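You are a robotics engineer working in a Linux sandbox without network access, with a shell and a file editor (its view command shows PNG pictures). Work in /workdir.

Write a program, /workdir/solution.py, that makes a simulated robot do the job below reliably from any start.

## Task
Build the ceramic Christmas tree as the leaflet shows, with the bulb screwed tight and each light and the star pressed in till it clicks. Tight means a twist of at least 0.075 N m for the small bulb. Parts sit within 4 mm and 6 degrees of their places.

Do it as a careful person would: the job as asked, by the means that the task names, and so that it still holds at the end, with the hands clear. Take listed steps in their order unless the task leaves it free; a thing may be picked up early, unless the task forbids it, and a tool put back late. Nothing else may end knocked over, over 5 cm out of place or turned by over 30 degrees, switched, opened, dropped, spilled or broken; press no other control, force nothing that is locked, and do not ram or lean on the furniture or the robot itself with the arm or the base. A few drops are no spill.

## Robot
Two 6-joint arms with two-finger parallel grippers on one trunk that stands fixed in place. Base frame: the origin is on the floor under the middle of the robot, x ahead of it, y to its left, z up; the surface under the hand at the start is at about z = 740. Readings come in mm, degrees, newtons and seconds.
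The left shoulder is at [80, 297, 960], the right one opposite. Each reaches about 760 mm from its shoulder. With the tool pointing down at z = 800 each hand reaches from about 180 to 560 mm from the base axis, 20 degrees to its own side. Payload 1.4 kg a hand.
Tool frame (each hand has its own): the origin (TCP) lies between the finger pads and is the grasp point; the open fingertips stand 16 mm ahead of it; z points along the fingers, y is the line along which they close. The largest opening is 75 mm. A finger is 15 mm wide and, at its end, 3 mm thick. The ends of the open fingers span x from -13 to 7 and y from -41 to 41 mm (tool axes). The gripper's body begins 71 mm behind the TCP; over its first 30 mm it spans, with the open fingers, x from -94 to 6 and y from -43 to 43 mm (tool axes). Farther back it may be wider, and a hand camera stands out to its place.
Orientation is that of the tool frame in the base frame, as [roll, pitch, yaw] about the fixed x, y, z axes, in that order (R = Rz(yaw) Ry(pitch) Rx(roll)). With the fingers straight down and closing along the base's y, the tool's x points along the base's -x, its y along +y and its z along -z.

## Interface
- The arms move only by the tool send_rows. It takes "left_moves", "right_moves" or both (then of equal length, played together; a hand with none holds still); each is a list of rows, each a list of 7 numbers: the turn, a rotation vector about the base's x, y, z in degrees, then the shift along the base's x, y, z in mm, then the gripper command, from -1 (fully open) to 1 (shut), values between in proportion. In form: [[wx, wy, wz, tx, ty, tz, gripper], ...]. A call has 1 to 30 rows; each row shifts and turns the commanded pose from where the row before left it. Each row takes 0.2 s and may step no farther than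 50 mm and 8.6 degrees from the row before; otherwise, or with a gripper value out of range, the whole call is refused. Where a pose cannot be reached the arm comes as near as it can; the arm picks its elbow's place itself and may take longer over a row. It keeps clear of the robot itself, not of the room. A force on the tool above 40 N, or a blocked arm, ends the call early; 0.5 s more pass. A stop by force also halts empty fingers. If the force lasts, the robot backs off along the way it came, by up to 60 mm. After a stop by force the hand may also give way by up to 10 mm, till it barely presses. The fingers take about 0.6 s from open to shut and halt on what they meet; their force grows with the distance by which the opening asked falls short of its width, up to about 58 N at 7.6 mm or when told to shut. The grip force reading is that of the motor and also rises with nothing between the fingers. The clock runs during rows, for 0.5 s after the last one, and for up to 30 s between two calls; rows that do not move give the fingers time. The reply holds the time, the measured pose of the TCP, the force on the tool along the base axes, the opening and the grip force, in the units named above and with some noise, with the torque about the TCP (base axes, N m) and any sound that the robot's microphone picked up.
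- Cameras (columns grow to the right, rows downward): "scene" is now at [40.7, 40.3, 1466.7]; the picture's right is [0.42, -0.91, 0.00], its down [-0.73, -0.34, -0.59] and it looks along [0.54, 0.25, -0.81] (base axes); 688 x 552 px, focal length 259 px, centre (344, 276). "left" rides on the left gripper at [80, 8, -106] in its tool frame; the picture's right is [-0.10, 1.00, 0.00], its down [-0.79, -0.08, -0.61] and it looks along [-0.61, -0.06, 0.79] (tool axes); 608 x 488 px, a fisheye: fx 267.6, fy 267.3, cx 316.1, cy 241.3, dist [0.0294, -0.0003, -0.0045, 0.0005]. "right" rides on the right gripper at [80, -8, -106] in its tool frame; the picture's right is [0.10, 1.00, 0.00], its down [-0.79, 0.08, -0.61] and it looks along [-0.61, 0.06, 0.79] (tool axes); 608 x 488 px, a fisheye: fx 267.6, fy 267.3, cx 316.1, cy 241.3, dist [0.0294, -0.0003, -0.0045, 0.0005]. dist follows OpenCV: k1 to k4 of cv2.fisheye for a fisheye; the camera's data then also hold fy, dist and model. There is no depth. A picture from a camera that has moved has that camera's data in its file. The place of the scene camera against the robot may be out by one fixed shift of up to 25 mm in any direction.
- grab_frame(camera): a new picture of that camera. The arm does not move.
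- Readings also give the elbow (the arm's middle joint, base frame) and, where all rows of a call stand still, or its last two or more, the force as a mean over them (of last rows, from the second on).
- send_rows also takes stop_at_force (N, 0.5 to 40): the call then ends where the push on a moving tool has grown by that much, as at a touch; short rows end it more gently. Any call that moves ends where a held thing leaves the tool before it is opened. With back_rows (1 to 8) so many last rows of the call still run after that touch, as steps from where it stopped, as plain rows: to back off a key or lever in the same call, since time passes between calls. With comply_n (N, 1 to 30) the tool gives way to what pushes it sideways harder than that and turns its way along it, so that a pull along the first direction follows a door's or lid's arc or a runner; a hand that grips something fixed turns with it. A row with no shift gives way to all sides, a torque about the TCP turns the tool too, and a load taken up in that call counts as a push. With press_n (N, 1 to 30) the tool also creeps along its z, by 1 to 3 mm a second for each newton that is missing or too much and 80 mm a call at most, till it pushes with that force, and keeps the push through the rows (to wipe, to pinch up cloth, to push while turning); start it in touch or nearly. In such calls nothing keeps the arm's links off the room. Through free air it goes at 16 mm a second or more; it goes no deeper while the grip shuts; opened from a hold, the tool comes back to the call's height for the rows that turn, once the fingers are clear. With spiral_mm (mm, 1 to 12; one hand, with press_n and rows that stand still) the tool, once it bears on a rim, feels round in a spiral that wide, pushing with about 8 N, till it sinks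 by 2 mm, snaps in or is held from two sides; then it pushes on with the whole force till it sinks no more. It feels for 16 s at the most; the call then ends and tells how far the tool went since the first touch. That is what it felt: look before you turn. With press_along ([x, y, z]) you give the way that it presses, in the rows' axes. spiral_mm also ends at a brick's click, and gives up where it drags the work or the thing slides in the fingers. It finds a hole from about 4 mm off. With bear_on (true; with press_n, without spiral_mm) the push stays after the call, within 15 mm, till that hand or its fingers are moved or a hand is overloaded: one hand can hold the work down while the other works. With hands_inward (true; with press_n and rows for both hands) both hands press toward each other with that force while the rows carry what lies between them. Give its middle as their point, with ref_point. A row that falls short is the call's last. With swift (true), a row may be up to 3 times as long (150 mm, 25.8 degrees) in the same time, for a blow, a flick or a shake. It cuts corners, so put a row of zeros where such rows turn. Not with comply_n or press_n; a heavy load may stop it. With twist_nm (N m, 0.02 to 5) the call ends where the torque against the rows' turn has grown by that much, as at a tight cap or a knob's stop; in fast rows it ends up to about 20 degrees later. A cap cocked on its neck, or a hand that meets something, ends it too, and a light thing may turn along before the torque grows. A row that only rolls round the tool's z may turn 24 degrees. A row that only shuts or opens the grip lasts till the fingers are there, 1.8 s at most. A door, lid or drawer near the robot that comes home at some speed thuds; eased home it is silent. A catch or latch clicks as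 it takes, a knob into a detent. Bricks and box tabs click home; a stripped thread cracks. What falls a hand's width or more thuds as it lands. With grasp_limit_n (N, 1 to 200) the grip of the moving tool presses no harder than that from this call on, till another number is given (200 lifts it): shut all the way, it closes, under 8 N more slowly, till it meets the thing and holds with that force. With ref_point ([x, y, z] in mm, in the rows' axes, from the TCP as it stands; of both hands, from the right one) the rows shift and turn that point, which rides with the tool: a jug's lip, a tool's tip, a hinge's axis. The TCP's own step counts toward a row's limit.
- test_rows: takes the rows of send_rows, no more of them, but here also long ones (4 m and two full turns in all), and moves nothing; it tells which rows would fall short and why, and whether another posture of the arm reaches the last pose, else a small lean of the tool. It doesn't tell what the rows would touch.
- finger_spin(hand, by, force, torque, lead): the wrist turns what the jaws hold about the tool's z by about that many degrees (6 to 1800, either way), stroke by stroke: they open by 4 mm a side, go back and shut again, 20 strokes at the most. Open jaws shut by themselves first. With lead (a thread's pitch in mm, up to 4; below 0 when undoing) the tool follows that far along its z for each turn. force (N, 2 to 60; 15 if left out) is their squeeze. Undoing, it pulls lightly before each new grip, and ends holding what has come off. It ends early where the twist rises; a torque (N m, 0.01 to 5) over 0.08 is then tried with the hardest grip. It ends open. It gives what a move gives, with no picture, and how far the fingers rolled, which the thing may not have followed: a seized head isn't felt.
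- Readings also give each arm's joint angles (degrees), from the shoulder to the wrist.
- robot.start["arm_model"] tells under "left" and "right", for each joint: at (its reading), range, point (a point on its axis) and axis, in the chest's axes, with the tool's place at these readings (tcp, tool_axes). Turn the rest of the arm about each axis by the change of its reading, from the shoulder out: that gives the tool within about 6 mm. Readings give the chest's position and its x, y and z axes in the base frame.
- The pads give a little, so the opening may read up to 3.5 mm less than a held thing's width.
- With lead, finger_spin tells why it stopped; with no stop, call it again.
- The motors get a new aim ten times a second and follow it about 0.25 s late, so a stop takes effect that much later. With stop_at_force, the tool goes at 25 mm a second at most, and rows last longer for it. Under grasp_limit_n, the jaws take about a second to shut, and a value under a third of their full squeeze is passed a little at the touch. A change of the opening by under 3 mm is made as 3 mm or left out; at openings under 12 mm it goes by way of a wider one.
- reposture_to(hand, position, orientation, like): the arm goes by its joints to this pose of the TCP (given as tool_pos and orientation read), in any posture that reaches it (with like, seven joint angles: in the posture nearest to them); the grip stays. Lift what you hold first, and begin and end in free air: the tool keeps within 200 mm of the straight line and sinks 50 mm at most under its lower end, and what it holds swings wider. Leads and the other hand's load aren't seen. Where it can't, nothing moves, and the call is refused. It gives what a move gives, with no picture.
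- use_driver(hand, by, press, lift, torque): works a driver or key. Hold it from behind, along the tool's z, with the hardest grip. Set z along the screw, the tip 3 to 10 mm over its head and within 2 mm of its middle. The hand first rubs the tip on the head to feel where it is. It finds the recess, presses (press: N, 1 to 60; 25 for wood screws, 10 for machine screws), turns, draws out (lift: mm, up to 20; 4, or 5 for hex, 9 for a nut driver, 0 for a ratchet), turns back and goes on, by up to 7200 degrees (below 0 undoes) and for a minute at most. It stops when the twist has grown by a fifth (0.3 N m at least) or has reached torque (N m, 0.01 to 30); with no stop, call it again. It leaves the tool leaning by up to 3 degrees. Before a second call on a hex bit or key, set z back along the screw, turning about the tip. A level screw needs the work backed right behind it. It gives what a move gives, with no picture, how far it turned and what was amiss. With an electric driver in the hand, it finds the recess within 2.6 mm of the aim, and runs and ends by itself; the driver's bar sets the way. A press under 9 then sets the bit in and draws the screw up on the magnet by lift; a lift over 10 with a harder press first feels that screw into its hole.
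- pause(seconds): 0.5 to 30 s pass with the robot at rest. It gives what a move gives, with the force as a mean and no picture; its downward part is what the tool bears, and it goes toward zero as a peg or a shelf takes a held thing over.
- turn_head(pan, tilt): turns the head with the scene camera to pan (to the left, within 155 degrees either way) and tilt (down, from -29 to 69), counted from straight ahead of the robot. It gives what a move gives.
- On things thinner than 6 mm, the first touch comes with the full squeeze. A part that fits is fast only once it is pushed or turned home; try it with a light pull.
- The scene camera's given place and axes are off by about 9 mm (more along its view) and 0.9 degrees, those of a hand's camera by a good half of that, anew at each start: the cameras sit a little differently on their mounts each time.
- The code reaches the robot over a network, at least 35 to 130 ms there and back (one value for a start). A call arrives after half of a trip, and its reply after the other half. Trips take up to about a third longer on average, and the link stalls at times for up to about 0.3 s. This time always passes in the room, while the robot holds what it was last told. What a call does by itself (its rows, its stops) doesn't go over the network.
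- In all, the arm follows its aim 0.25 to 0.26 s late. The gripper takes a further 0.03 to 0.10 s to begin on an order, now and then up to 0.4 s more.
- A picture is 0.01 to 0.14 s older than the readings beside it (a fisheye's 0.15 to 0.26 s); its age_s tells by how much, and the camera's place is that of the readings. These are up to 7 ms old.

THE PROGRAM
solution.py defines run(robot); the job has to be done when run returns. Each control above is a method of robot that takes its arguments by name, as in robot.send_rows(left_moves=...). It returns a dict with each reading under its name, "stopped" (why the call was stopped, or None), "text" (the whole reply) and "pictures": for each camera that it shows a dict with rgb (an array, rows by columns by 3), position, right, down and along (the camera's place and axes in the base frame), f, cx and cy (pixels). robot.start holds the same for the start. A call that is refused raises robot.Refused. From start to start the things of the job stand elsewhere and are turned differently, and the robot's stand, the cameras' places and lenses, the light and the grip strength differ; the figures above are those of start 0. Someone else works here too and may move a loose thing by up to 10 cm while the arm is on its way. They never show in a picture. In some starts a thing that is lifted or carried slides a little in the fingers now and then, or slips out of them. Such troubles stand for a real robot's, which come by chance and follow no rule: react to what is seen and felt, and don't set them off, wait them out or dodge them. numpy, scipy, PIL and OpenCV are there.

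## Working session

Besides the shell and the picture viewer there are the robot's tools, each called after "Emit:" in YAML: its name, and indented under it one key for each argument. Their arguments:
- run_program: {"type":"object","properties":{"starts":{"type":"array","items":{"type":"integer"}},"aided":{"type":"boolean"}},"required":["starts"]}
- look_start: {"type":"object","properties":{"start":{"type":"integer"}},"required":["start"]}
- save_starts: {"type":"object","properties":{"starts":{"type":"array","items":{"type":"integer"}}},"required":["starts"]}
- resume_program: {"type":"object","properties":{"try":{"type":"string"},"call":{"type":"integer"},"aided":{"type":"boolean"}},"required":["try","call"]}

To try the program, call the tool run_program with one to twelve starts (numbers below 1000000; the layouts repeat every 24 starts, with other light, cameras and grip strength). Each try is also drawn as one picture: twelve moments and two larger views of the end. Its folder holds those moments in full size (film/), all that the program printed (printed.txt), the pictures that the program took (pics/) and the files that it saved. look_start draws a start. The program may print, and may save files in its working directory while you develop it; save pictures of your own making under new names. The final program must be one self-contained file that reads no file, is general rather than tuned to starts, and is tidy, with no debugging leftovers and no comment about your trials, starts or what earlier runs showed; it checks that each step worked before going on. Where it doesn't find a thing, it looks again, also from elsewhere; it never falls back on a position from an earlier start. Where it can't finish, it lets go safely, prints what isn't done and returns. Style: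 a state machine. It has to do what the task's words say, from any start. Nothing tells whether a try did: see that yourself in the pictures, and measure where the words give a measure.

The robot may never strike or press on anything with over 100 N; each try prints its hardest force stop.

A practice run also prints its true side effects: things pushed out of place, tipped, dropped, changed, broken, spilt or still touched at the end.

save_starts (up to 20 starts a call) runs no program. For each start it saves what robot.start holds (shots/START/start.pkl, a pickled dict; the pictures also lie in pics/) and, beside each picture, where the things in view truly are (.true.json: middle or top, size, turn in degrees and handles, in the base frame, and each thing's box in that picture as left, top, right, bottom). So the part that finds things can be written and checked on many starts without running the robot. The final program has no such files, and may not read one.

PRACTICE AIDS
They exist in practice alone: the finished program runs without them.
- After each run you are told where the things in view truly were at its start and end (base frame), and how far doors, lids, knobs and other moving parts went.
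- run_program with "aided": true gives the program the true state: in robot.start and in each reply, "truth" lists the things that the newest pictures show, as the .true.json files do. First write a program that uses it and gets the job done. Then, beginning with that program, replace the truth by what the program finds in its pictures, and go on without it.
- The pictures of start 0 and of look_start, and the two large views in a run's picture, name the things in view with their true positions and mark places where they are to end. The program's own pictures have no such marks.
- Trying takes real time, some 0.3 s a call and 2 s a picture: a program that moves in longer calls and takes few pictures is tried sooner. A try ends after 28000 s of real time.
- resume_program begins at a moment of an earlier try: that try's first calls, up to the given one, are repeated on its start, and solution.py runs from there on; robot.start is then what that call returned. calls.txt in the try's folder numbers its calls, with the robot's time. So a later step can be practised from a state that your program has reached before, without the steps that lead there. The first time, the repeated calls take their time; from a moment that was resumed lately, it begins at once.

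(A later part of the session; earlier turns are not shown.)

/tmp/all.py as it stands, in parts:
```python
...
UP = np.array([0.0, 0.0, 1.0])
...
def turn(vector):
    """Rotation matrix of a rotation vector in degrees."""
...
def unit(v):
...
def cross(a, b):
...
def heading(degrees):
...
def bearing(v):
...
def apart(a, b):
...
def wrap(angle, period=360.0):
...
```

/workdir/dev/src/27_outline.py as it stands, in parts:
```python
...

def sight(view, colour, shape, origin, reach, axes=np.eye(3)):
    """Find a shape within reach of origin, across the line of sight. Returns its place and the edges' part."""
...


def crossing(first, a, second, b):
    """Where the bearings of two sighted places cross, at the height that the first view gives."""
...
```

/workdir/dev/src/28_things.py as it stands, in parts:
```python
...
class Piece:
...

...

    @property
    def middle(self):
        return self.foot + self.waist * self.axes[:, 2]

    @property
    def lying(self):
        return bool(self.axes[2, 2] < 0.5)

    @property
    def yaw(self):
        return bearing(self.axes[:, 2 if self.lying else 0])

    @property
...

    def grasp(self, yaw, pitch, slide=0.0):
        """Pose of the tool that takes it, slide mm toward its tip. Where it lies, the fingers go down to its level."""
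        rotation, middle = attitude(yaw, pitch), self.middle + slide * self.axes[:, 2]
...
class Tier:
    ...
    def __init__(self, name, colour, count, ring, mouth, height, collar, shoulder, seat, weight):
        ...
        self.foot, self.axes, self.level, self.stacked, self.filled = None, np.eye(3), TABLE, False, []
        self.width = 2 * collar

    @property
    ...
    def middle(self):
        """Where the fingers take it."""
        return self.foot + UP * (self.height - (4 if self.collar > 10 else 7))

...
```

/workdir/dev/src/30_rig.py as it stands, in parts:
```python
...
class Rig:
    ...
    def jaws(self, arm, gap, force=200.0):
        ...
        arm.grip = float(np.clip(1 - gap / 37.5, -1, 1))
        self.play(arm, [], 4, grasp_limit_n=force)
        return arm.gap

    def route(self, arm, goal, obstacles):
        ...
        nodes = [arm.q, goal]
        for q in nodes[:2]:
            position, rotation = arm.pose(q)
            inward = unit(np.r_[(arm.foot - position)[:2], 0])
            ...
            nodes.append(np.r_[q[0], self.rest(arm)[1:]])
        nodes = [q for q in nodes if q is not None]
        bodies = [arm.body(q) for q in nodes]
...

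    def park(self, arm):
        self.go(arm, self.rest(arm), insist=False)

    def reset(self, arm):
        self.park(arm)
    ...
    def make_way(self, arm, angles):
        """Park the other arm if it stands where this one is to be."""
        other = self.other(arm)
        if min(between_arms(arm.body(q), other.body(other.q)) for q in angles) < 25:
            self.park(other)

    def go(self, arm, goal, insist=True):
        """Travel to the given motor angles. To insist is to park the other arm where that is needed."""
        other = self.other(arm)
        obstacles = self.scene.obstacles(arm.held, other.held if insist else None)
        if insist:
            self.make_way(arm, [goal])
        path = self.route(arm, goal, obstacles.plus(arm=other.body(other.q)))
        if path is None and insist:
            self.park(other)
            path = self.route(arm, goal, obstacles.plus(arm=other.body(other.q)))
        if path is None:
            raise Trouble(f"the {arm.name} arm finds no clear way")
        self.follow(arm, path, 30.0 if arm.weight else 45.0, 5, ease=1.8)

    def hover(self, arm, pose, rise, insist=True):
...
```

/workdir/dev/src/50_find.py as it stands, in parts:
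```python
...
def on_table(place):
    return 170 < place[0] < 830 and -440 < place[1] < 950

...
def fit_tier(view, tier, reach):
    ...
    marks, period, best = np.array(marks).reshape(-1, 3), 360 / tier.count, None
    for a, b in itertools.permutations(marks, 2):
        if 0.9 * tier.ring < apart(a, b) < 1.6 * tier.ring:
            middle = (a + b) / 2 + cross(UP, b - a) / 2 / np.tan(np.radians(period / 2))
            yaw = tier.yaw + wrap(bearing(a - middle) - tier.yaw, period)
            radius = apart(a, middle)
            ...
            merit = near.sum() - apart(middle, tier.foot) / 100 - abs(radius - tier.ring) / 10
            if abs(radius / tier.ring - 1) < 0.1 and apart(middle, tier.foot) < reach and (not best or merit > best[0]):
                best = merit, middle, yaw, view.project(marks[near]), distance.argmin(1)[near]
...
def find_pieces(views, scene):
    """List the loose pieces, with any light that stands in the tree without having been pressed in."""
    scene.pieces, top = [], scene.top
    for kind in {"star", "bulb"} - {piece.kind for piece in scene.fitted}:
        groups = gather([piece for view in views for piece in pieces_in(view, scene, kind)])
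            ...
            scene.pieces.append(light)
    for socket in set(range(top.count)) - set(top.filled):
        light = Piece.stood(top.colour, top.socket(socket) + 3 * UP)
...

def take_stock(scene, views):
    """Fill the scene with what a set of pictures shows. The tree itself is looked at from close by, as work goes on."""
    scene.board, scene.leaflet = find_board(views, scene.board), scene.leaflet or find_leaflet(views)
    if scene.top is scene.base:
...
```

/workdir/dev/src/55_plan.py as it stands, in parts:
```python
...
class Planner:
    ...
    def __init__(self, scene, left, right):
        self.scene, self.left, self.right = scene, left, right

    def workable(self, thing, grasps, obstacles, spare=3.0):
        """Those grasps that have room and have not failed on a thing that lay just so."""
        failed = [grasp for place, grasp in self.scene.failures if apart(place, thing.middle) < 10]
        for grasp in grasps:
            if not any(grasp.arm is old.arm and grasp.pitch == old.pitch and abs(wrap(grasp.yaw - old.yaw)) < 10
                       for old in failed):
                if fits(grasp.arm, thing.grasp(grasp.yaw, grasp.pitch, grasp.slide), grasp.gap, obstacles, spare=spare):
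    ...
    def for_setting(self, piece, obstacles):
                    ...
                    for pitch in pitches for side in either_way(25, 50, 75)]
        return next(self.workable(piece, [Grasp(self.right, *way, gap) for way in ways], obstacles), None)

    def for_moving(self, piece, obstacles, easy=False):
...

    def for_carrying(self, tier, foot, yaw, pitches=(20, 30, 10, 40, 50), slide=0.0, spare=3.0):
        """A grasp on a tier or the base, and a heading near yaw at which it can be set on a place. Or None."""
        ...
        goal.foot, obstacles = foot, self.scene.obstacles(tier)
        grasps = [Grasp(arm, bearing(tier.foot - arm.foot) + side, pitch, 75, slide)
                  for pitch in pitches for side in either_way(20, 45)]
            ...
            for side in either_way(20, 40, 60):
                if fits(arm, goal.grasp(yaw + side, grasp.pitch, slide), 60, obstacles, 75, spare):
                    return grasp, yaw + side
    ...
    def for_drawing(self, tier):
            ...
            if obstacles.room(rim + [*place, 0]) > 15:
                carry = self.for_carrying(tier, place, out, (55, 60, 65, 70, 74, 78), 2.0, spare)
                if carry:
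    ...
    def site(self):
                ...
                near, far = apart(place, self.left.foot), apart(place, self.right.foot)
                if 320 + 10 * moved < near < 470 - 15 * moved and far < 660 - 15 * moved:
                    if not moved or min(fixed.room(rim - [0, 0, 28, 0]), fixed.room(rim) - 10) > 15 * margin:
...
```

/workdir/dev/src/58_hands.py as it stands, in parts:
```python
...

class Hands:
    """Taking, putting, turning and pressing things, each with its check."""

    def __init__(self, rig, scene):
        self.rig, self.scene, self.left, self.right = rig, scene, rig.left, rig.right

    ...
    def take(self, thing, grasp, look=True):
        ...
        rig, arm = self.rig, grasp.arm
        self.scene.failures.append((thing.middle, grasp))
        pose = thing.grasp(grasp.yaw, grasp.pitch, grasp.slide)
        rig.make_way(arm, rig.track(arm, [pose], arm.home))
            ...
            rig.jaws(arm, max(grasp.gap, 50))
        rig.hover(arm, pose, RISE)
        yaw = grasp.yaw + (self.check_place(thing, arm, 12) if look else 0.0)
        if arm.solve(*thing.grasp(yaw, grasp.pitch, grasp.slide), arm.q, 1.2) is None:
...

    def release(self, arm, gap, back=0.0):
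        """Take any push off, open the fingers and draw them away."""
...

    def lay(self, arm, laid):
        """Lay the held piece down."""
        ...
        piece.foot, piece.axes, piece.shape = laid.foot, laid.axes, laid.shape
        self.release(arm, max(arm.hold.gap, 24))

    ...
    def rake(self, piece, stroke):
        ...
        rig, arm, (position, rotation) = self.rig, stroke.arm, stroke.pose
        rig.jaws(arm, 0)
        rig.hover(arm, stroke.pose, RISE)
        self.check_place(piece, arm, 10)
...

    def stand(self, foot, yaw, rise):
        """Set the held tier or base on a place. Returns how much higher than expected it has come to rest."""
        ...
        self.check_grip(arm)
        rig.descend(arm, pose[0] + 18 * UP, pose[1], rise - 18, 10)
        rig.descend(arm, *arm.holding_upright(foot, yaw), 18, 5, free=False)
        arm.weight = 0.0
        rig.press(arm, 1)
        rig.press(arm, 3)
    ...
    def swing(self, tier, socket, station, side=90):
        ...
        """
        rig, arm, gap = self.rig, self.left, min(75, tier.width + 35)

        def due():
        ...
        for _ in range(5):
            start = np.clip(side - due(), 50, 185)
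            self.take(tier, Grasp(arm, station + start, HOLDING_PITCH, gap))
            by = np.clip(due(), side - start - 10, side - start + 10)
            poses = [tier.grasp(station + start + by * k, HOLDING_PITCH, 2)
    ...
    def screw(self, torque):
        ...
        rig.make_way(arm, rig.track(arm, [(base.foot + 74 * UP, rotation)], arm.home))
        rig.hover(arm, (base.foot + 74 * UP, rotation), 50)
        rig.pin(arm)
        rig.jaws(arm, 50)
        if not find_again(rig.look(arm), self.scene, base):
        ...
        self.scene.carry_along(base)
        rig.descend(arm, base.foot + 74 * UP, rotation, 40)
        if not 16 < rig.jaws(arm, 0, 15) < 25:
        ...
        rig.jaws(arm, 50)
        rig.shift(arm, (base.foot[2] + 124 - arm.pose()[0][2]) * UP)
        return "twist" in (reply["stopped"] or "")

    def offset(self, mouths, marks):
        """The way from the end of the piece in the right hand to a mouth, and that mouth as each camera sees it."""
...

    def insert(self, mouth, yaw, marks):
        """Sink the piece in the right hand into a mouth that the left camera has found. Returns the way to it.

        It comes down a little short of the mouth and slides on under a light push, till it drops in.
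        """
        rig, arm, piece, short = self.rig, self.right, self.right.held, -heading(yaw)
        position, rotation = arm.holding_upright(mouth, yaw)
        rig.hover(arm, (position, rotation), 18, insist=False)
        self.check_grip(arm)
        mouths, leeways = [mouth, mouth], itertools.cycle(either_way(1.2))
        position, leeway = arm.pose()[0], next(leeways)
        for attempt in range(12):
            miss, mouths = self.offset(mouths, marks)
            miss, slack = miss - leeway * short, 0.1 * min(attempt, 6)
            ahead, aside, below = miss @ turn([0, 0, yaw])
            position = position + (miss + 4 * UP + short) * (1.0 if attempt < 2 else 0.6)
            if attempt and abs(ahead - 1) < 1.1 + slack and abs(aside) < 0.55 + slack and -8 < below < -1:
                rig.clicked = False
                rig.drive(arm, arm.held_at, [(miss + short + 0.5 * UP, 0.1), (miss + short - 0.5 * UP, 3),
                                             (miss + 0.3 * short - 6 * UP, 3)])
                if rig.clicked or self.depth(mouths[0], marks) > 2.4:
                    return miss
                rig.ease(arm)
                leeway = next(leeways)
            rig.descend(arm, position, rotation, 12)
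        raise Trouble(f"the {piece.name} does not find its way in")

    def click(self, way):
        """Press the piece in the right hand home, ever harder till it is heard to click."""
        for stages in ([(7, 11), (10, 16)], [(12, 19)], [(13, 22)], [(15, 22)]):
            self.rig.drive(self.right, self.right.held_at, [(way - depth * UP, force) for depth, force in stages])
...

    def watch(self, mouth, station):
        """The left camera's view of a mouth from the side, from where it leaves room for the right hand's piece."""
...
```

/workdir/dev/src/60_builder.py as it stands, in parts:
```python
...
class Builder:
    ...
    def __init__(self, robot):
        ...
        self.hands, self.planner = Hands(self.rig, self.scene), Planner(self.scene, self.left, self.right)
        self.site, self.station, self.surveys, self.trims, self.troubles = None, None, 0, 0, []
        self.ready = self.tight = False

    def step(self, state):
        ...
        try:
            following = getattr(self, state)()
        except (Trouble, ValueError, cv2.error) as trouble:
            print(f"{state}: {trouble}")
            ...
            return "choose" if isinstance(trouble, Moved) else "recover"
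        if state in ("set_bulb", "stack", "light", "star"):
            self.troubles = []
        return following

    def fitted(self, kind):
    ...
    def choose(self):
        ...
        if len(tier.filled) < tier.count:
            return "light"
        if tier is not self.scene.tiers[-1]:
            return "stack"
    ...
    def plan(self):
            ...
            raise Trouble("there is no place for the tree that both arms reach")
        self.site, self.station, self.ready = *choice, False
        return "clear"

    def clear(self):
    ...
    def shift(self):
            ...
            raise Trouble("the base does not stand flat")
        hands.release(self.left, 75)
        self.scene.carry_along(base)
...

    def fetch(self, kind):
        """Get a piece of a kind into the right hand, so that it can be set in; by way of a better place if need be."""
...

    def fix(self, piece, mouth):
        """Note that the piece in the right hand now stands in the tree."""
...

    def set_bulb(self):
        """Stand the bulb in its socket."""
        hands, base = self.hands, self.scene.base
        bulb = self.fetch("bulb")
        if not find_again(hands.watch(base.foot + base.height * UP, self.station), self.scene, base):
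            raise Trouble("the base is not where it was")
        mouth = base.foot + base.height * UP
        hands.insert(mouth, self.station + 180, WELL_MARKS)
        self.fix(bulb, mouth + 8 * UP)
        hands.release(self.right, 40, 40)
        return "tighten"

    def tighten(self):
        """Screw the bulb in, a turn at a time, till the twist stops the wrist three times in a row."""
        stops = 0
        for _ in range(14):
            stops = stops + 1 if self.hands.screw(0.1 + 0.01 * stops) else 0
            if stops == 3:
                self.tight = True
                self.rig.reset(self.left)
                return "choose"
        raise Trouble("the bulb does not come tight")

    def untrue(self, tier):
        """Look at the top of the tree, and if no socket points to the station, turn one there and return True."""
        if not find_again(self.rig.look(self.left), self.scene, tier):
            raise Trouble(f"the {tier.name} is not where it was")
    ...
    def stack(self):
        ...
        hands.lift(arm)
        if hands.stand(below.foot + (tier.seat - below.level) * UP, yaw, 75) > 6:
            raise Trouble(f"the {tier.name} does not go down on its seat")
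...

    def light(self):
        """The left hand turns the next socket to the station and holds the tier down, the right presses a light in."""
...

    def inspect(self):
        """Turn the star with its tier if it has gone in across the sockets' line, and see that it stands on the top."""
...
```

```bash
cd /workdir/dev; cp -r src src_046; cat > e.py <<'E'
from sub import *
# ---- outlines
cut('src/27_outline.py','def sight(view','def crossing','''def sight(view, colour, shape, origin, reach, axes=np.eye(3), bare=np.inf):
    """Find a shape within reach of origin, across the line of sight. Returns its place and the edges' part.

    Only the lowest bare mm of the shape need to be in view.
    """
    across = frame_along(origin - view.at)[:, :2].T * reach
    points, normals = outline(view, shape, origin, axes)
    shown = (points - origin) @ axes[:, 2] < bare
    shares, _, part = fit_edges(view, colour, points[shown], normals[shown], across)
    return origin + shares @ across, part


def sight_end(view, piece, origin, axes):
    """Find a held piece's lower end. A fit close by goes before one farther off, which may be that of a thing behind."""
    for reach in (2, 4, 7, 12):
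        place, part = sight(view, piece.end_colour, piece.end, origin, reach, axes, 12 if piece.kind == "bulb" else 9)
        if part > 0.6 and apart(place, origin) < reach:
            break
    return place, part


''')
# ---- things
sub('src/28_things.py','(4 if self.collar > 10 else 7))','(2 if self.collar > 10 else 5))')
sub('src/28_things.py','''        self.width = 2 * collar
''','''        self.width = 2 * collar
''')
sub('src/28_things.py','''    def grasp(self, yaw, pitch, slide=0.0):
        """Pose of the tool that takes it, slide mm higher.''','''    @property
    def berth(self):
        """The opening with which fingers come to it and leave it where it stands in the tree."""
        return min(75, self.width + 35)

    @property
    def clearance(self):
        """From how high it has to come down on its seat: the lowest tier passes over the bulb."""
        return 75 if self.colour == COLOURS[0] else 42

    def grasp(self, yaw, pitch, slide=0.0):
        """Pose of the tool that takes it, slide mm higher.''')
# ---- rig
sub('src/30_rig.py','''        self.play(arm, [], 4, grasp_limit_n=force)
        return arm.gap
''','''        if self.send(arm, [], 4, grasp_limit_n=force):
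            self.play(arm, [], 4, grasp_limit_n=force)
        return arm.gap

    def release(self, arm, gap, back=0.0):
        """Take any push off, open the fingers and draw them away."""
        self.ease(arm)
        self.jaws(arm, gap)
        arm.let_go()
        self.shift(arm, 30 * UP - back * arm.pose()[1][:, 2], 15)

    def leave_tree(self, arm):
        """Let go of the tree, if that is what the hand holds."""
        if isinstance(arm.held, Tier) and arm.held.stacked:
            self.release(arm, arm.held.berth)
''')
cut('src/30_rig.py','''        for q in nodes[:2]:
            position, rotation = arm.pose(q)''','''        nodes = [q for q in nodes if q is not None]''','''        for q, far in ((arm.q, goal), (goal, arm.q)):
            position, rotation = arm.pose(q)
            inward, onward = unit(np.r_[(arm.foot - position)[:2], 0]), np.r_[(arm.pose(far)[0] - position)[:2], 0]
            ways = [up * UP + back * inward for up, back in ((50, 0), (40, 60), (0, 70), (130, 20), (110, 130), (230, 90))]
            nodes += [arm.solve(position + way, rotation, q) for way in [*ways, 0.5 * onward]]
            nodes.append(np.r_[q[0], self.rest(arm)[1:]])
''')
sub('src/30_rig.py','''    def park(self, arm):
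        self.go(''','''    def park(self, arm):
        if isinstance(arm.held, Piece):
            raise Trouble(f"the hand with the {arm.held.name} is in the other's way")
        self.go(''')
sub('src/30_rig.py','''        other = self.other(arm)
        obstacles = self.scene.obstacles(arm.held, other.held if insist else None)
        if insist:
            self.make_way(arm, [goal])
        path = self.route(arm, goal, obstacles.plus(arm=other.body(other.q)))
        if path is None and insist:
            self.park(other)
            path = self.route(arm, goal, obstacles.plus(arm=other.body(other.q)))
        if path is None:
            raise Trouble(f"the {arm.name} arm finds no clear way")
        self.follow(arm, path, 30.0 if arm.weight else 45.0, 5, ease=1.8)

    def hover(self, arm, pose, rise, insist=True):
        """Travel to a place straight above a pose."""
        self.go(arm, self.track(arm, [(pose[0] + rise * UP, pose[1])], arm.home)[0], insist)
''','''        other = self.other(arm)
        self.leave_tree(arm)
        obstacles = self.scene.obstacles(arm.held, other.held if isinstance(other.held, Piece) else None)
        if insist:
            self.make_way(arm, [goal])
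        path = self.route(arm, goal, obstacles.plus(arm=other.body(other.q)))
        if path is None and insist:
            self.park(other)
            path = self.route(arm, goal, obstacles.plus(arm=other.body(other.q)))
        if path is None:
            raise Trouble(f"the {arm.name} arm finds no clear way")
        self.follow(arm, path, 30.0 if arm.held else 45.0, 5, ease=1.8)

    def hover(self, arm, pose, *rises, insist=True):
        """Travel to a place straight above a pose, by the first of the rises that is within reach."""
        rise = next((rise for rise in rises if arm.solve(pose[0] + rise * UP, pose[1]) is not None), rises[-1])
        self.go(arm, self.track(arm, [(pose[0] + rise * UP, pose[1])], arm.home)[0], insist)
''')
# ---- find
sub('src/50_find.py','-440 < place[1] < 950','-540 < place[1] < 950')
cut('src/50_find.py','''    for a, b in itertools.permutations(marks, 2):''','''            yaw = tier.yaw + wrap(bearing(a''','''    for (a, b), half in itertools.product(itertools.permutations(marks, 2), np.radians([period / 2, period])):
        if abs(apart(a, b) / (2 * tier.ring * np.sin(half)) - 1) < 0.1:
            middle = (a + b) / 2 + cross(UP, b - a) / 2 / np.tan(half)
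''')
sub('src/50_find.py','if abs(radius / tier.ring - 1) < 0.1 and apart(middle, tier.foot) < reach and','if apart(middle, tier.foot) < reach and')
sub('src/50_find.py','''    """List the loose pieces, with any light that stands in the tree without having been pressed in."""
    scene.pieces, top = [], scene.top
''','''    """List the loose pieces."""
    scene.pieces = []
''')
cut('src/50_find.py','''    for socket in set(range(top.count))''','''

def take_stock''','')
# ---- plan
sub('src/55_plan.py','''        self.scene, self.left, self.right = scene, left, right
''','''        self.scene, self.left, self.right = scene, left, right
        self.holder = NO_BALLS

    def settle(self, place, station):
        """Keep the room free that the left arm takes up while it holds the tiers down."""
        poses = [tier.at(place).grasp(station + 90, HOLDING_PITCH) for tier in self.scene.tiers]
        self.holder = np.vstack([self.left.body(self.left.solve(*pose), 50) for pose in poses])
''')
sub('src/55_plan.py','''        return next(self.workable(piece, [Grasp(self.right, *way, gap) for way in ways], obstacles), None)
''','''        for grasp in self.workable(piece, [Grasp(self.right, *way, gap) for way in ways], obstacles):
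            position, rotation = piece.grasp(grasp.yaw, grasp.pitch)
            angles = [self.right.solve(position + rise * UP, rotation) for rise in (0, RISE)]
            if all(q is not None and between_arms(self.right.body(q, 50), self.holder) > 35 for q in angles):
                return grasp
        return None
''')
sub('src/55_plan.py','grasp.pitch, slide), 60, obstacles, 75, spare):','grasp.pitch, slide), 60, obstacles, tier.clearance, spare):')
sub('src/55_plan.py','(55, 60, 65, 70, 74, 78), 2.0, spare)','(55, 60, 65, 70, 74, 78), spare)')
sub('src/55_plan.py','pitches=(20, 30, 10, 40, 50), slide=0.0, spare=3.0)','pitches=(20, 30, 10, 40, 50), spare=3.0)')
sub('src/55_plan.py','+ side, pitch, 75, slide)','+ side, pitch, 75)')
sub('src/55_plan.py','goal.grasp(yaw + side, grasp.pitch, slide)','goal.grasp(yaw + side, grasp.pitch)')
sub('src/55_plan.py','near < 470 - 15 * moved','near < 452 - 12 * moved')
# ---- hands
sub('src/58_hands.py','''class Hands:
''','''class Guide:
    """Both cameras' sight of a mouth, and of the end of the piece that the right hand is to put into it."""

    def __init__(self, rig, mouth, marks):
        self.rig, self.marks, self.near_mouth, self.far_mouth, self.bias = rig, marks, mouth, mouth, np.zeros(3)

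    def offset(self):
        """The way from the end of the piece to the mouth."""
        arm, piece = self.rig.right, self.rig.right.held
        near, far = self.rig.look(arm), self.rig.look(self.rig.left)
        end, axes = near.tool_at + near.tool_axes @ arm.held_at, near.tool_axes @ arm.held_axes
        parts = np.zeros(4)
        self.near_mouth, parts[0] = sight(near, *self.marks[0], self.near_mouth, 10)
        self.far_mouth, parts[1] = sight(far, *self.marks[1], self.far_mouth, 2.5)
        near_end, parts[2] = sight(near, piece.end_colour, piece.end, end, 10, axes)
        expected = near_end + self.far_mouth - self.near_mouth
        far_end, parts[3] = sight_end(far, piece, expected + self.bias, axes)
        if parts.min() < 0.45:
            raise Trouble(f"the {piece.name} and its place are not seen well enough")
        arm.held_at, self.bias = near.tool_axes.T @ (near_end - near.tool_at), far_end - expected
        return crossing(near, self.near_mouth, far, self.far_mouth) - crossing(near, near_end, far, far_end)

    def depth(self):
        """How far below the mouth the end of the piece lies."""
        view = self.rig.look(self.rig.right)
        end = view.tool_at + view.tool_axes @ self.rig.right.held_at
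        seen, part = sight(view, *self.marks[0], np.r_[end[:2], self.near_mouth[2]], 10)
        return seen[2] - end[2] if part > 0.45 and apart(seen, end) < 2.5 else 0.0


class Hands:
''')
sub('src/58_hands.py','''        self.scene.failures.append((thing.middle, grasp))
''','''        rig.leave_tree(arm)
        self.scene.failures.append((thing.middle, grasp))
''')
sub('src/58_hands.py','''        rig.hover(arm, pose, RISE)
        yaw = grasp.yaw''','''        rig.hover(arm, pose, RISE, 35)
        yaw = grasp.yaw''')
cut('src/58_hands.py','    def release(self','    def lay(self','')
sub('src/58_hands.py','self.release(','self.rig.release(',0)
sub('src/58_hands.py','''        rig.jaws(arm, 0)
''','''        rig.leave_tree(arm)
        rig.jaws(arm, 0)
''')
sub('src/58_hands.py','''    def stand(self, foot, yaw, rise):''','''    def check_hang(self):
        """Look how the tier hangs in the left hand: it may have slid in the fingers."""
        arm, seen, view = self.left, copy.copy(self.left.held), self.rig.look(self.left)
        foot, noise = view.tool_at + view.tool_axes @ arm.held_at, np.array([1.0, 1.0, 3.5])
        seen.foot, seen.level, seen.axes = foot, foot[2], turn([0, 0, bearing(view.tool_axes @ arm.held_axes[:, 0])])
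        if fit_tier(view, seen, 15) > 2:
            arm.held_at = arm.held_at + view.tool_axes.T @ (seen.foot - foot - np.clip(seen.foot - foot, -noise, noise))

    def stand(self, foot, yaw, rise):''')
sub('src/58_hands.py','''        rig.descend(arm, pose[0] + 18 * UP, pose[1], rise - 18, 10)
''','''        rig.descend(arm, pose[0] + 18 * UP, pose[1], rise - 18, 10)
        if tier.count:
            self.check_hang()
''')
sub('src/58_hands.py','''        rig, arm, gap = self.rig, self.left, min(75, tier.width + 35)
''','''        rig, arm = self.rig, self.left
''')
sub('src/58_hands.py','''            start = np.clip(side - due(), 50, 185)
            self.take(tier, Grasp(arm, station + start, HOLDING_PITCH, gap))
''','''            for most in (185, 160, 135):
                start = np.clip(side - due(), 50, most)
                if arm.solve(*tier.grasp(station + start, HOLDING_PITCH, 38)) is not None:
                    break
            self.take(tier, Grasp(arm, station + start, HOLDING_PITCH, tier.berth))
''')
sub('src/58_hands.py','''                return
            self.rig.release(arm, gap)
''','''                return
''')
sub('src/58_hands.py','''        rig.hover(arm, (base.foot + 74 * UP, rotation), 50)
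        rig.pin(arm)
''','''        rig.hover(arm, (base.foot + 74 * UP, rotation), 50, 40)
''')
sub('src/58_hands.py','rig.descend(arm, base.foot + 74 * UP, rotation, 40)','rig.descend(arm, base.foot + 74 * UP, rotation, 35)')
sub('src/58_hands.py','''        rig.shift(arm, (base.foot[2] + 124 - arm.pose()[0][2]) * UP)
''','''        rig.shift(arm, (base.foot[2] + 124 - arm.pose()[0][2]) * UP)
        rig.pin(arm)
''')
cut('src/58_hands.py','    def offset(self, mouths, marks):','    def click(self','''    def insert(self, mouth, yaw, marks):
        """Sink the piece in the right hand into a mouth that the left camera has found. Returns the way to it.

        It comes down a little short of the mouth and slides on under a light push, till it drops in.
        """
        rig, arm, piece, short = self.rig, self.right, self.right.held, -heading(yaw)
        position, rotation = arm.holding_upright(mouth, yaw)
        rig.hover(arm, (position, rotation), 18, insist=False)
        self.check_grip(arm)
        guide, leeways, rig.clicked = Guide(rig, mouth, marks), itertools.cycle(either_way(1.2)), False
        position, leeway = arm.pose()[0], next(leeways)
        for attempt in range(12):
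            miss, slack = guide.offset() - leeway * short, 0.1 * min(attempt, 6)
            ahead, aside, below = miss @ turn([0, 0, yaw])
            position = position + (miss + 4 * UP + short) * (1.0 if attempt < 2 else 0.6)
            if attempt and abs(ahead - 1) < 1.1 + slack and abs(aside) < 0.55 + slack and -8 < below < -1:
                rig.drive(arm, arm.held_at, [(miss + short + 0.5 * UP, 0.1), (miss + short - 0.5 * UP, 3),
                                             (miss + 0.3 * short - 6 * UP, 3)])
                depth = guide.depth()
                if 1.2 < depth <= 2.4:
                    rig.drive(arm, arm.held_at, [(miss - 7 * UP, 6)])
                    depth = guide.depth()
                if rig.clicked or depth > 2.4:
                    return miss
                rig.ease(arm)
                leeway = next(leeways)
            rig.descend(arm, position, rotation, 12)
        raise Trouble(f"the {piece.name} does not find its way in")

''')
cut('src/58_hands.py','    def watch(self',None,'''    def watch(self, mouth, station, skew=0):
        """The left camera's view of a mouth from the side, from where it leaves room for the right hand's piece."""
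        rig, arm, right, setting = self.rig, self.left, self.right, attitude(station + 180, 55)
        angles = rig.track(right, [(mouth + rise * UP - setting @ PAD, setting) for rise in (50, 25)], right.home)
        obstacles = self.scene.obstacles(right.held).plus(arm=np.vstack([right.body(q, 25) for q in angles]))
        rig.jaws(arm, 75)
        for distance, side, pitch in itertools.product((225, 250, 275), either_way(15, 30), (50, 40, 30, 20)):
            rotation = attitude(station + 90 + side + skew, pitch)
            camera = mouth - distance * heading(station + 90 + side + skew) + 0.36 * distance * UP
            q = arm.solve(camera - rotation @ arm.mount()[0], rotation, spare=3)
            if q is not None and obstacles.room(arm.body(q)) > 18:
                rig.go(arm, q)
                return rig.look(arm)
        raise Trouble("the left camera finds no place to watch from")
''')
# ---- builder
f='src/60_builder.py'
sub(f,'hands.release(','self.rig.release(',0); sub(f,'self.self.rig','self.rig',0)
sub(f,'''        self.site, self.station, self.surveys, self.trims, self.troubles = None, None, 0, 0, []
        self.ready = self.tight = False
''','''        self.site = self.station = self.socket = self.mouth = None
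        self.steps = self.surveys = self.trims = self.turns = self.stops = 0
        self.ready, self.troubles = False, []
''')
sub(f,'''        try:
            following = getattr(self, state)()''','''        self.steps += 1
        if self.steps == 600:
            return "give_up"
        try:
            following = getattr(self, state)()''')
sub(f,'''        if state in ("set_bulb", "stack", "light", "star"):
            self.troubles = []
        return following
''','''        if state in ("set_bulb", "stack", "light", "star") and following == "choose":
            self.troubles = []
        return following

    @property
    def tight(self):
        return self.stops == 3

    @property
    def skew(self):
        """Degrees by which the left hand stands otherwise when the same step has gone wrong more than once."""
        return 12 * (len(self.troubles) % 3 == 2)
''')
sub(f,'''            return "light"
        if tier is not''','''            return "present"
        if tier is not''')
sub(f,'''        self.site, self.station, self.ready = *choice, False
''','''        self.site, self.station, self.ready = *choice, False
        self.planner.settle(*choice)
''')
cut(f,'    def fetch(self','    def fix(self','''    def prepare(self, kind):
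        """A piece of a kind and a grasp with which the right hand can set it in; by way of a better place if need be."""
        pieces = self.scene.loose(kind)
        if not pieces:
            raise Trouble(f"no loose {NAMES[kind]} is to be seen")
        for _ in range(8):
            for piece in pieces:
                grasp = self.planner.for_setting(piece, self.scene.obstacles(piece))
                if grasp:
                    return piece, grasp
            if not self.improve(pieces):
                break
        raise Trouble(f"no {NAMES[kind]} lies so that it can be taken")

    def fetch(self, piece, grasp):
        self.hands.take(piece, grasp)
        self.hands.lift(self.right)

    def pluck(self, kind, mouth):
        """Take out a piece that has been left standing loose in a mouth, and lay it down."""
        piece = Piece.stood(kind, mouth + 4 * UP, self.station)
        self.hands.take(piece, Grasp(self.right, self.station + 180, SETTING_PITCHES[kind][0], 34), look=False)
        self.scene.pieces.append(piece)
        self.empty(self.right)
        return "choose"

''')
cut(f,'    def set_bulb(self','    def untrue(self','''    def set_bulb(self):
        """Stand the bulb in its socket."""
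        hands, base = self.hands, self.scene.base
        if not self.scene.loose("bulb"):
            self.scene.fitted.append(Piece.stood("bulb", base.foot + 55 * UP))
            return "tighten"
        bulb, grasp = self.prepare("bulb")
        hands.watch(base.foot + base.height * UP, self.station, self.skew)
        self.fetch(bulb, grasp)
        if not find_again(hands.watch(base.foot + base.height * UP, self.station, self.skew), self.scene, base):
            raise Trouble("the base is not where it was")
        mouth = base.foot + base.height * UP
        hands.insert(mouth, self.station + 180, WELL_MARKS)
        self.fix(bulb, mouth + 8 * UP)
        self.rig.release(self.right, 40, 40)
        return "choose"

    def tighten(self):
        """Give the bulb a turn. It is tight once the twist has stopped the wrist three times in a row."""
        self.turns += 1
        self.stops = self.stops + 1 if self.hands.screw(0.1 + 0.01 * self.stops) else 0
        if self.turns > 12 and not self.stops:
            raise Trouble("the bulb does not come tight")
        return "choose"

''')
sub(f,'''        if hands.stand(below.foot + (tier.seat - below.level) * UP, yaw, 75) > 6:''','''        if hands.stand(below.foot + (tier.seat - below.level) * UP, yaw, tier.clearance) > 6.5:''')
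cut(f,'    def light(self','    def inspect(self','''    def present(self):
        """The left hand turns the next socket to the station, holds the tier down and sees that the socket is open."""
        rig, tier = self.rig, self.scene.top
        if self.scene.loose(tier.colour):
            self.prepare(tier.colour)
        self.socket = min(set(range(tier.count)) - set(tier.filled),
                          key=lambda k: (tier.yaw + 360 * k / tier.count - self.station + 25) % 360)
        self.hands.swing(tier, self.socket, self.station, 90 + self.skew)
        for force in (9, 20):
            rig.press(self.left, force)
        expected = tier.socket(self.socket)
        mouths = open_sockets(rig.look(self.left), expected, 28)
        if not len(mouths):
            return self.pluck(tier.colour, expected)
        self.mouth = min(mouths, key=lambda mouth: apart(mouth, expected))
        return "light"

    def light(self):
        """The right hand presses a light into the open socket."""
        rig, hands, tier = self.rig, self.hands, self.scene.top
        light, grasp = self.prepare(tier.colour)
        if self.left.held is None:
            return "present"
        self.fetch(light, grasp)
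        if self.left.held is None:
            raise Trouble(f"the left hand has had to let go of the {tier.name}")
        rig.clicked = False
        try:
            hands.click(hands.insert(self.mouth, self.station + 180, SOCKET_MARKS))
        finally:
            if rig.clicked:
                tier.filled.append(self.socket)
                self.scene.pieces.remove(light)
        rig.release(self.right, 26, 25)
        rig.leave_tree(self.left)
        return "choose"

    def star(self):
        """Press the star into the top, its plane along a line of the sockets."""
        rig, hands, tier = self.rig, self.hands, self.scene.top
        mouth = tier.foot + tier.height * UP
        if not self.scene.loose("star"):
            return self.pluck("star", mouth)
        rig.jaws(self.left, 75)
        rig.hover(self.left, tier.grasp(self.station + 110, HOLDING_PITCH), 60, 45)
        if self.untrue(tier):
            return "choose"
        star, grasp = self.prepare("star")
        mouth = tier.foot + tier.height * UP
        hands.watch(mouth, self.station, self.skew)
        self.fetch(star, grasp)
        mouth = sight(hands.watch(mouth, self.station, self.skew), *STEM_MARKS[1], mouth, 10)[0]
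        hands.click(hands.insert(mouth, self.station + 180, STEM_MARKS))
        self.fix(star, mouth)
        across = abs(wrap(star.yaw - self.station, 180)) > 45
        tier.axes = turn([0, 0, self.station - 90 * across + wrap(tier.yaw - self.station, 90)])
        rig.release(self.right, self.right.gap + 24, 30)
        return "inspect"

''')
E
python3 e.py; grep -n "release(" src/60_builder.py
```

```text
140:        self.rig.release(self.left, 75)
210:        self.rig.release(self.right, 40, 40)
233:        self.rig.release(self.left, 75)
255:        self.rig.release(arm, 75)
271:        self.rig.release(arm, 75)
307:        rig.release(self.right, 26, 25)
330:        rig.release(self.right, self.right.gap + 24, 30)
340:            self.rig.release(self.left, 75)
354:            self.rig.release(arm, 75 if arm.gap > 15 else 30)
358:            self.rig.release(arm, 75)
```

```bash
cd /workdir/dev; ls; wc -l src/*.py; cat build.sh d.sh; cat ex/guard.py; cat tail.py
```

```text
aims.py
build.sh
cal015.pkl
cal6.py
calib1.py
calib2.py
calib3.py
calib4.py
calib5.py
cam.py
d.sh
drawlib.py
dry.py
e.py
ex
exlib.py
far.py
ins.py
kin.py
lib.py
looks.py
looks2.py
mock.py
mont.py
plot.py
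resume.py
scenes.pkl
scenes.py
slips.py
src
src_046
sub.py
t.py
t1.py
t2.py
t_ba.py
t_ba0.py
t_cal.py
t_clear.py
t_find.py
t_p.py
t_p2.py
tail.py
truecam.py
vis.py
x.sh
xhead.py
xlib.py
    76 src/10_geometry.py
   180 src/20_arm.py
    94 src/25_view.py
   119 src/27_outline.py
   248 src/28_things.py
   275 src/30_rig.py
   164 src/40_calibrate.py
   324 src/50_find.py
   228 src/55_plan.py
   258 src/58_hands.py
   395 src/60_builder.py
  2361 total
#!/bin/bash
# build.sh [experiment.py]
cd /workdir; cat dev/src/*.py "$@" > solution.py; python3 -m py_compile solution.py
#!/bin/bash
# d.sh [extra.py ...] : development build
cd /workdir; dev/build.sh dev/tail.py "$@"

T0=time.time()
def STOP(b,state): return len(b.troubles)>4 or time.time()-T0>5400


import pickle, time, traceback, base64
np.set_printoptions(precision=1,suppress=True,linewidth=170)
class Counter:
    def __init__(s,robot,n): s.r=robot; s.n=n; s.Refused=robot.Refused; s.start=robot.start; s.last=robot.start
    def __getattr__(s,k):
        f=getattr(s.r,k)
        def g(**a):
            s.n+=1; t0=time.time(); r=f(**a); s.last=r; T=BOX.setdefault('T',{}).setdefault(k,[0,0]); T[0]+=1; T[1]+=round(time.time()-t0,1)
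            if r.get('truth'): TRUTH[:]=r['truth'] if isinstance(r['truth'],list) else r['truth'].get('things',[])
            t=[l for l in r['text'].split('\n') if not l.startswith(('left_','right_','chest','head','time_s','left joints','right joints','stopped in','stops so far','taken'))]
            if t: say('   TEXT',' | '.join(t)[:260])
            return r
        return g
TRUTH=[]; VIEWS=[]; LINES=[]; BOX={}
def say(*a,loud=False):
    line='%4d '%BOX['c'].n+' '.join(str(np.round(x,1)) if isinstance(x,(float,np.floating)) else str(x) for x in a); LINES.append(line)
    if loud: builtins.print(line)
_look=Rig.look
def look(s,arm):
    v=_look(s,arm); VIEWS.append(dict(n=BOX['c'].n+1,arm=arm.name,bent=v.bent,cal=arm.calibration.copy(),gains=arm.gains,truth=list(TRUTH),state=BOX.get('state'))); return v
Rig.look=look
def freeze(b):
    r=b.rig.robot; b.rig.robot=None; s=pickle.dumps(b); b.rig.robot=r; return s
def run(robot):
    state='calibrate'; BOX['c']=c=Counter(robot,RESUME[0] if 'RESUME' in globals() else 0); t0=time.time(); STATES={}
    if 'RESUME' in globals():
        import io
        class U(pickle.Unpickler):
            def find_class(s,m,n): return globals()[n] if n in('Builder','Rig','Arm','Scene','Tier','Piece','Push','Grasp','View','Obstacles','Hands','Planner') else super().find_class(m,n)
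        b=U(io.BytesIO(base64.b64decode(RESUME[2]))).load(); b.rig.robot=c; state=RESUME[1]
    else: b=Builder(c)
    BOX['b']=b
    try:
        while state:
            BOX['state']=state
            try: STATES[c.n]=(state,freeze(b))
            except Exception as e: say('freeze',e)
            say('==',state,'t',c.last.get('time_s'),'real',round(time.time()-t0))
            if 'STOP' in globals() and STOP(b,state): break
            state=b.step(state) if hasattr(b,'step') else getattr(b,state)()
    except Exception: say(traceback.format_exc()[-900:].replace('^','').replace('~',''),loud=True)
    finally:
        STATES['end']=STATES[c.n]=(state,freeze(b)) if c.n not in STATES else STATES[c.n]; STATES['end']=(state,freeze(b)); say('end',state,'real',round(time.time()-t0),{k:(v[0],round(v[1])) for k,v in BOX.get('T',{}).items()},loud=True)
        pickle.dump(dict(views=VIEWS,states=STATES),open('log.pkl','wb')); open('log.txt','w').write('\n'.join(LINES)+'\n')
View.__getstate__=lambda s:{k:v for k,v in s.__dict__.items() if k!='rgb'}
def trace(cls,name,fmt):
    f=getattr(cls,name)
    def g(*a,**k):
        try: r=f(*a,**k)
        except Trouble: say('  '+name,'FAILED',BOX.pop('s','')); raise
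        say('  '+name,fmt(r,*a,**k)); return r
    setattr(cls,name,g)
def near_truth(word,at,n=1):
    c=sorted([t for t in TRUTH if word in t['name']],key=lambda t:np.linalg.norm(np.array(t['centre'])-at))[:n]
    return [(t['centre'],t['yaw'],t['tilt'],t['foot_top_z']) for t in c]
trace(Rig,'jaws',lambda r,s,a,g,*x:'%s %g -> %.1f (%.0f N) F %s'%(a.name[0],g,r,BOX['c'].last[a.name+'_finger_force'],a.force))
trace(Hands,'lift',lambda r,s,a,*x:'%s gap %.1f F %s'%(a.name[0],a.gap,a.force))
trace(Rig,'descend',lambda r,s,a,p,R,*x,**k:'%s at %s err %s F %s'%(a.name[0],p,a.pose()[0]-p,a.force))
trace(Rig,'drive',lambda r,s,a,p,st,*x:'%s %s %g at %s F %s %s'%(a.name[0],st[-1][0],st[-1][1],a.where(p),a.force,near_truth(a.held.name.split()[0],a.where(p)) if a.held else ''))
trace(Rig,'reset',lambda r,s,a:'%s %s'%(a.name[0],a.aim-a.q))
trace(Hands,'stand',lambda r,s,f,*x:'%s high %.1f'%(f,r))
_sight=sight
def sight(v,c,sh,o,*a):
    r=_sight(v,c,sh,o,*a); BOX.setdefault('s',[]).append('%s %s %.2f'%(c[0],r[0]-o,r[1])); return r
def _off(r,s,m,k):
    t=' | '.join(BOX.pop('s')); return 'miss %s mouth %s  %s'%(r[0]@turn([0,0,BOX['b'].station+180]),r[1][0],t)
trace(Hands,'offset',_off)
trace(Hands,'depth',lambda r,*a:'%.1f %s'%(r,BOX.pop('s')))
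_fa=find_again
def find_again(v,sc,t):
    a,y=t.middle,t.yaw; r=_fa(v,sc,t); say('  again',t.name,r,t.middle,'d',t.middle-a,'yaw',t.yaw,round(t.yaw-y,1),near_truth(t.name.split()[0],t.middle)); return r
_take=Hands.take
def take(s,t,g,**k): say(' take',t.name,t.middle,g.arm.name,round(g.yaw),g.pitch,g.gap); return _take(s,t,g,**k)
Hands.take=take
import builtins
def print(*a): builtins.print(*a); LINES.append('!!!! '+' '.join(map(str,a)))
for _c in (Builder,Rig,Arm,Scene,Tier,Piece,View,Obstacles,Hands,Planner,Grasp,Push):
    import sys,types
    _m=sys.modules.setdefault('sol',types.ModuleType('sol')); setattr(_m,_c.__name__,_c); _c.__module__='sol'
Tier.__setstate__=lambda s,d: s.__dict__.update({'level': d['seat'] if d['stacked'] else TABLE, 'width': 2*d['collar'], **d})
```

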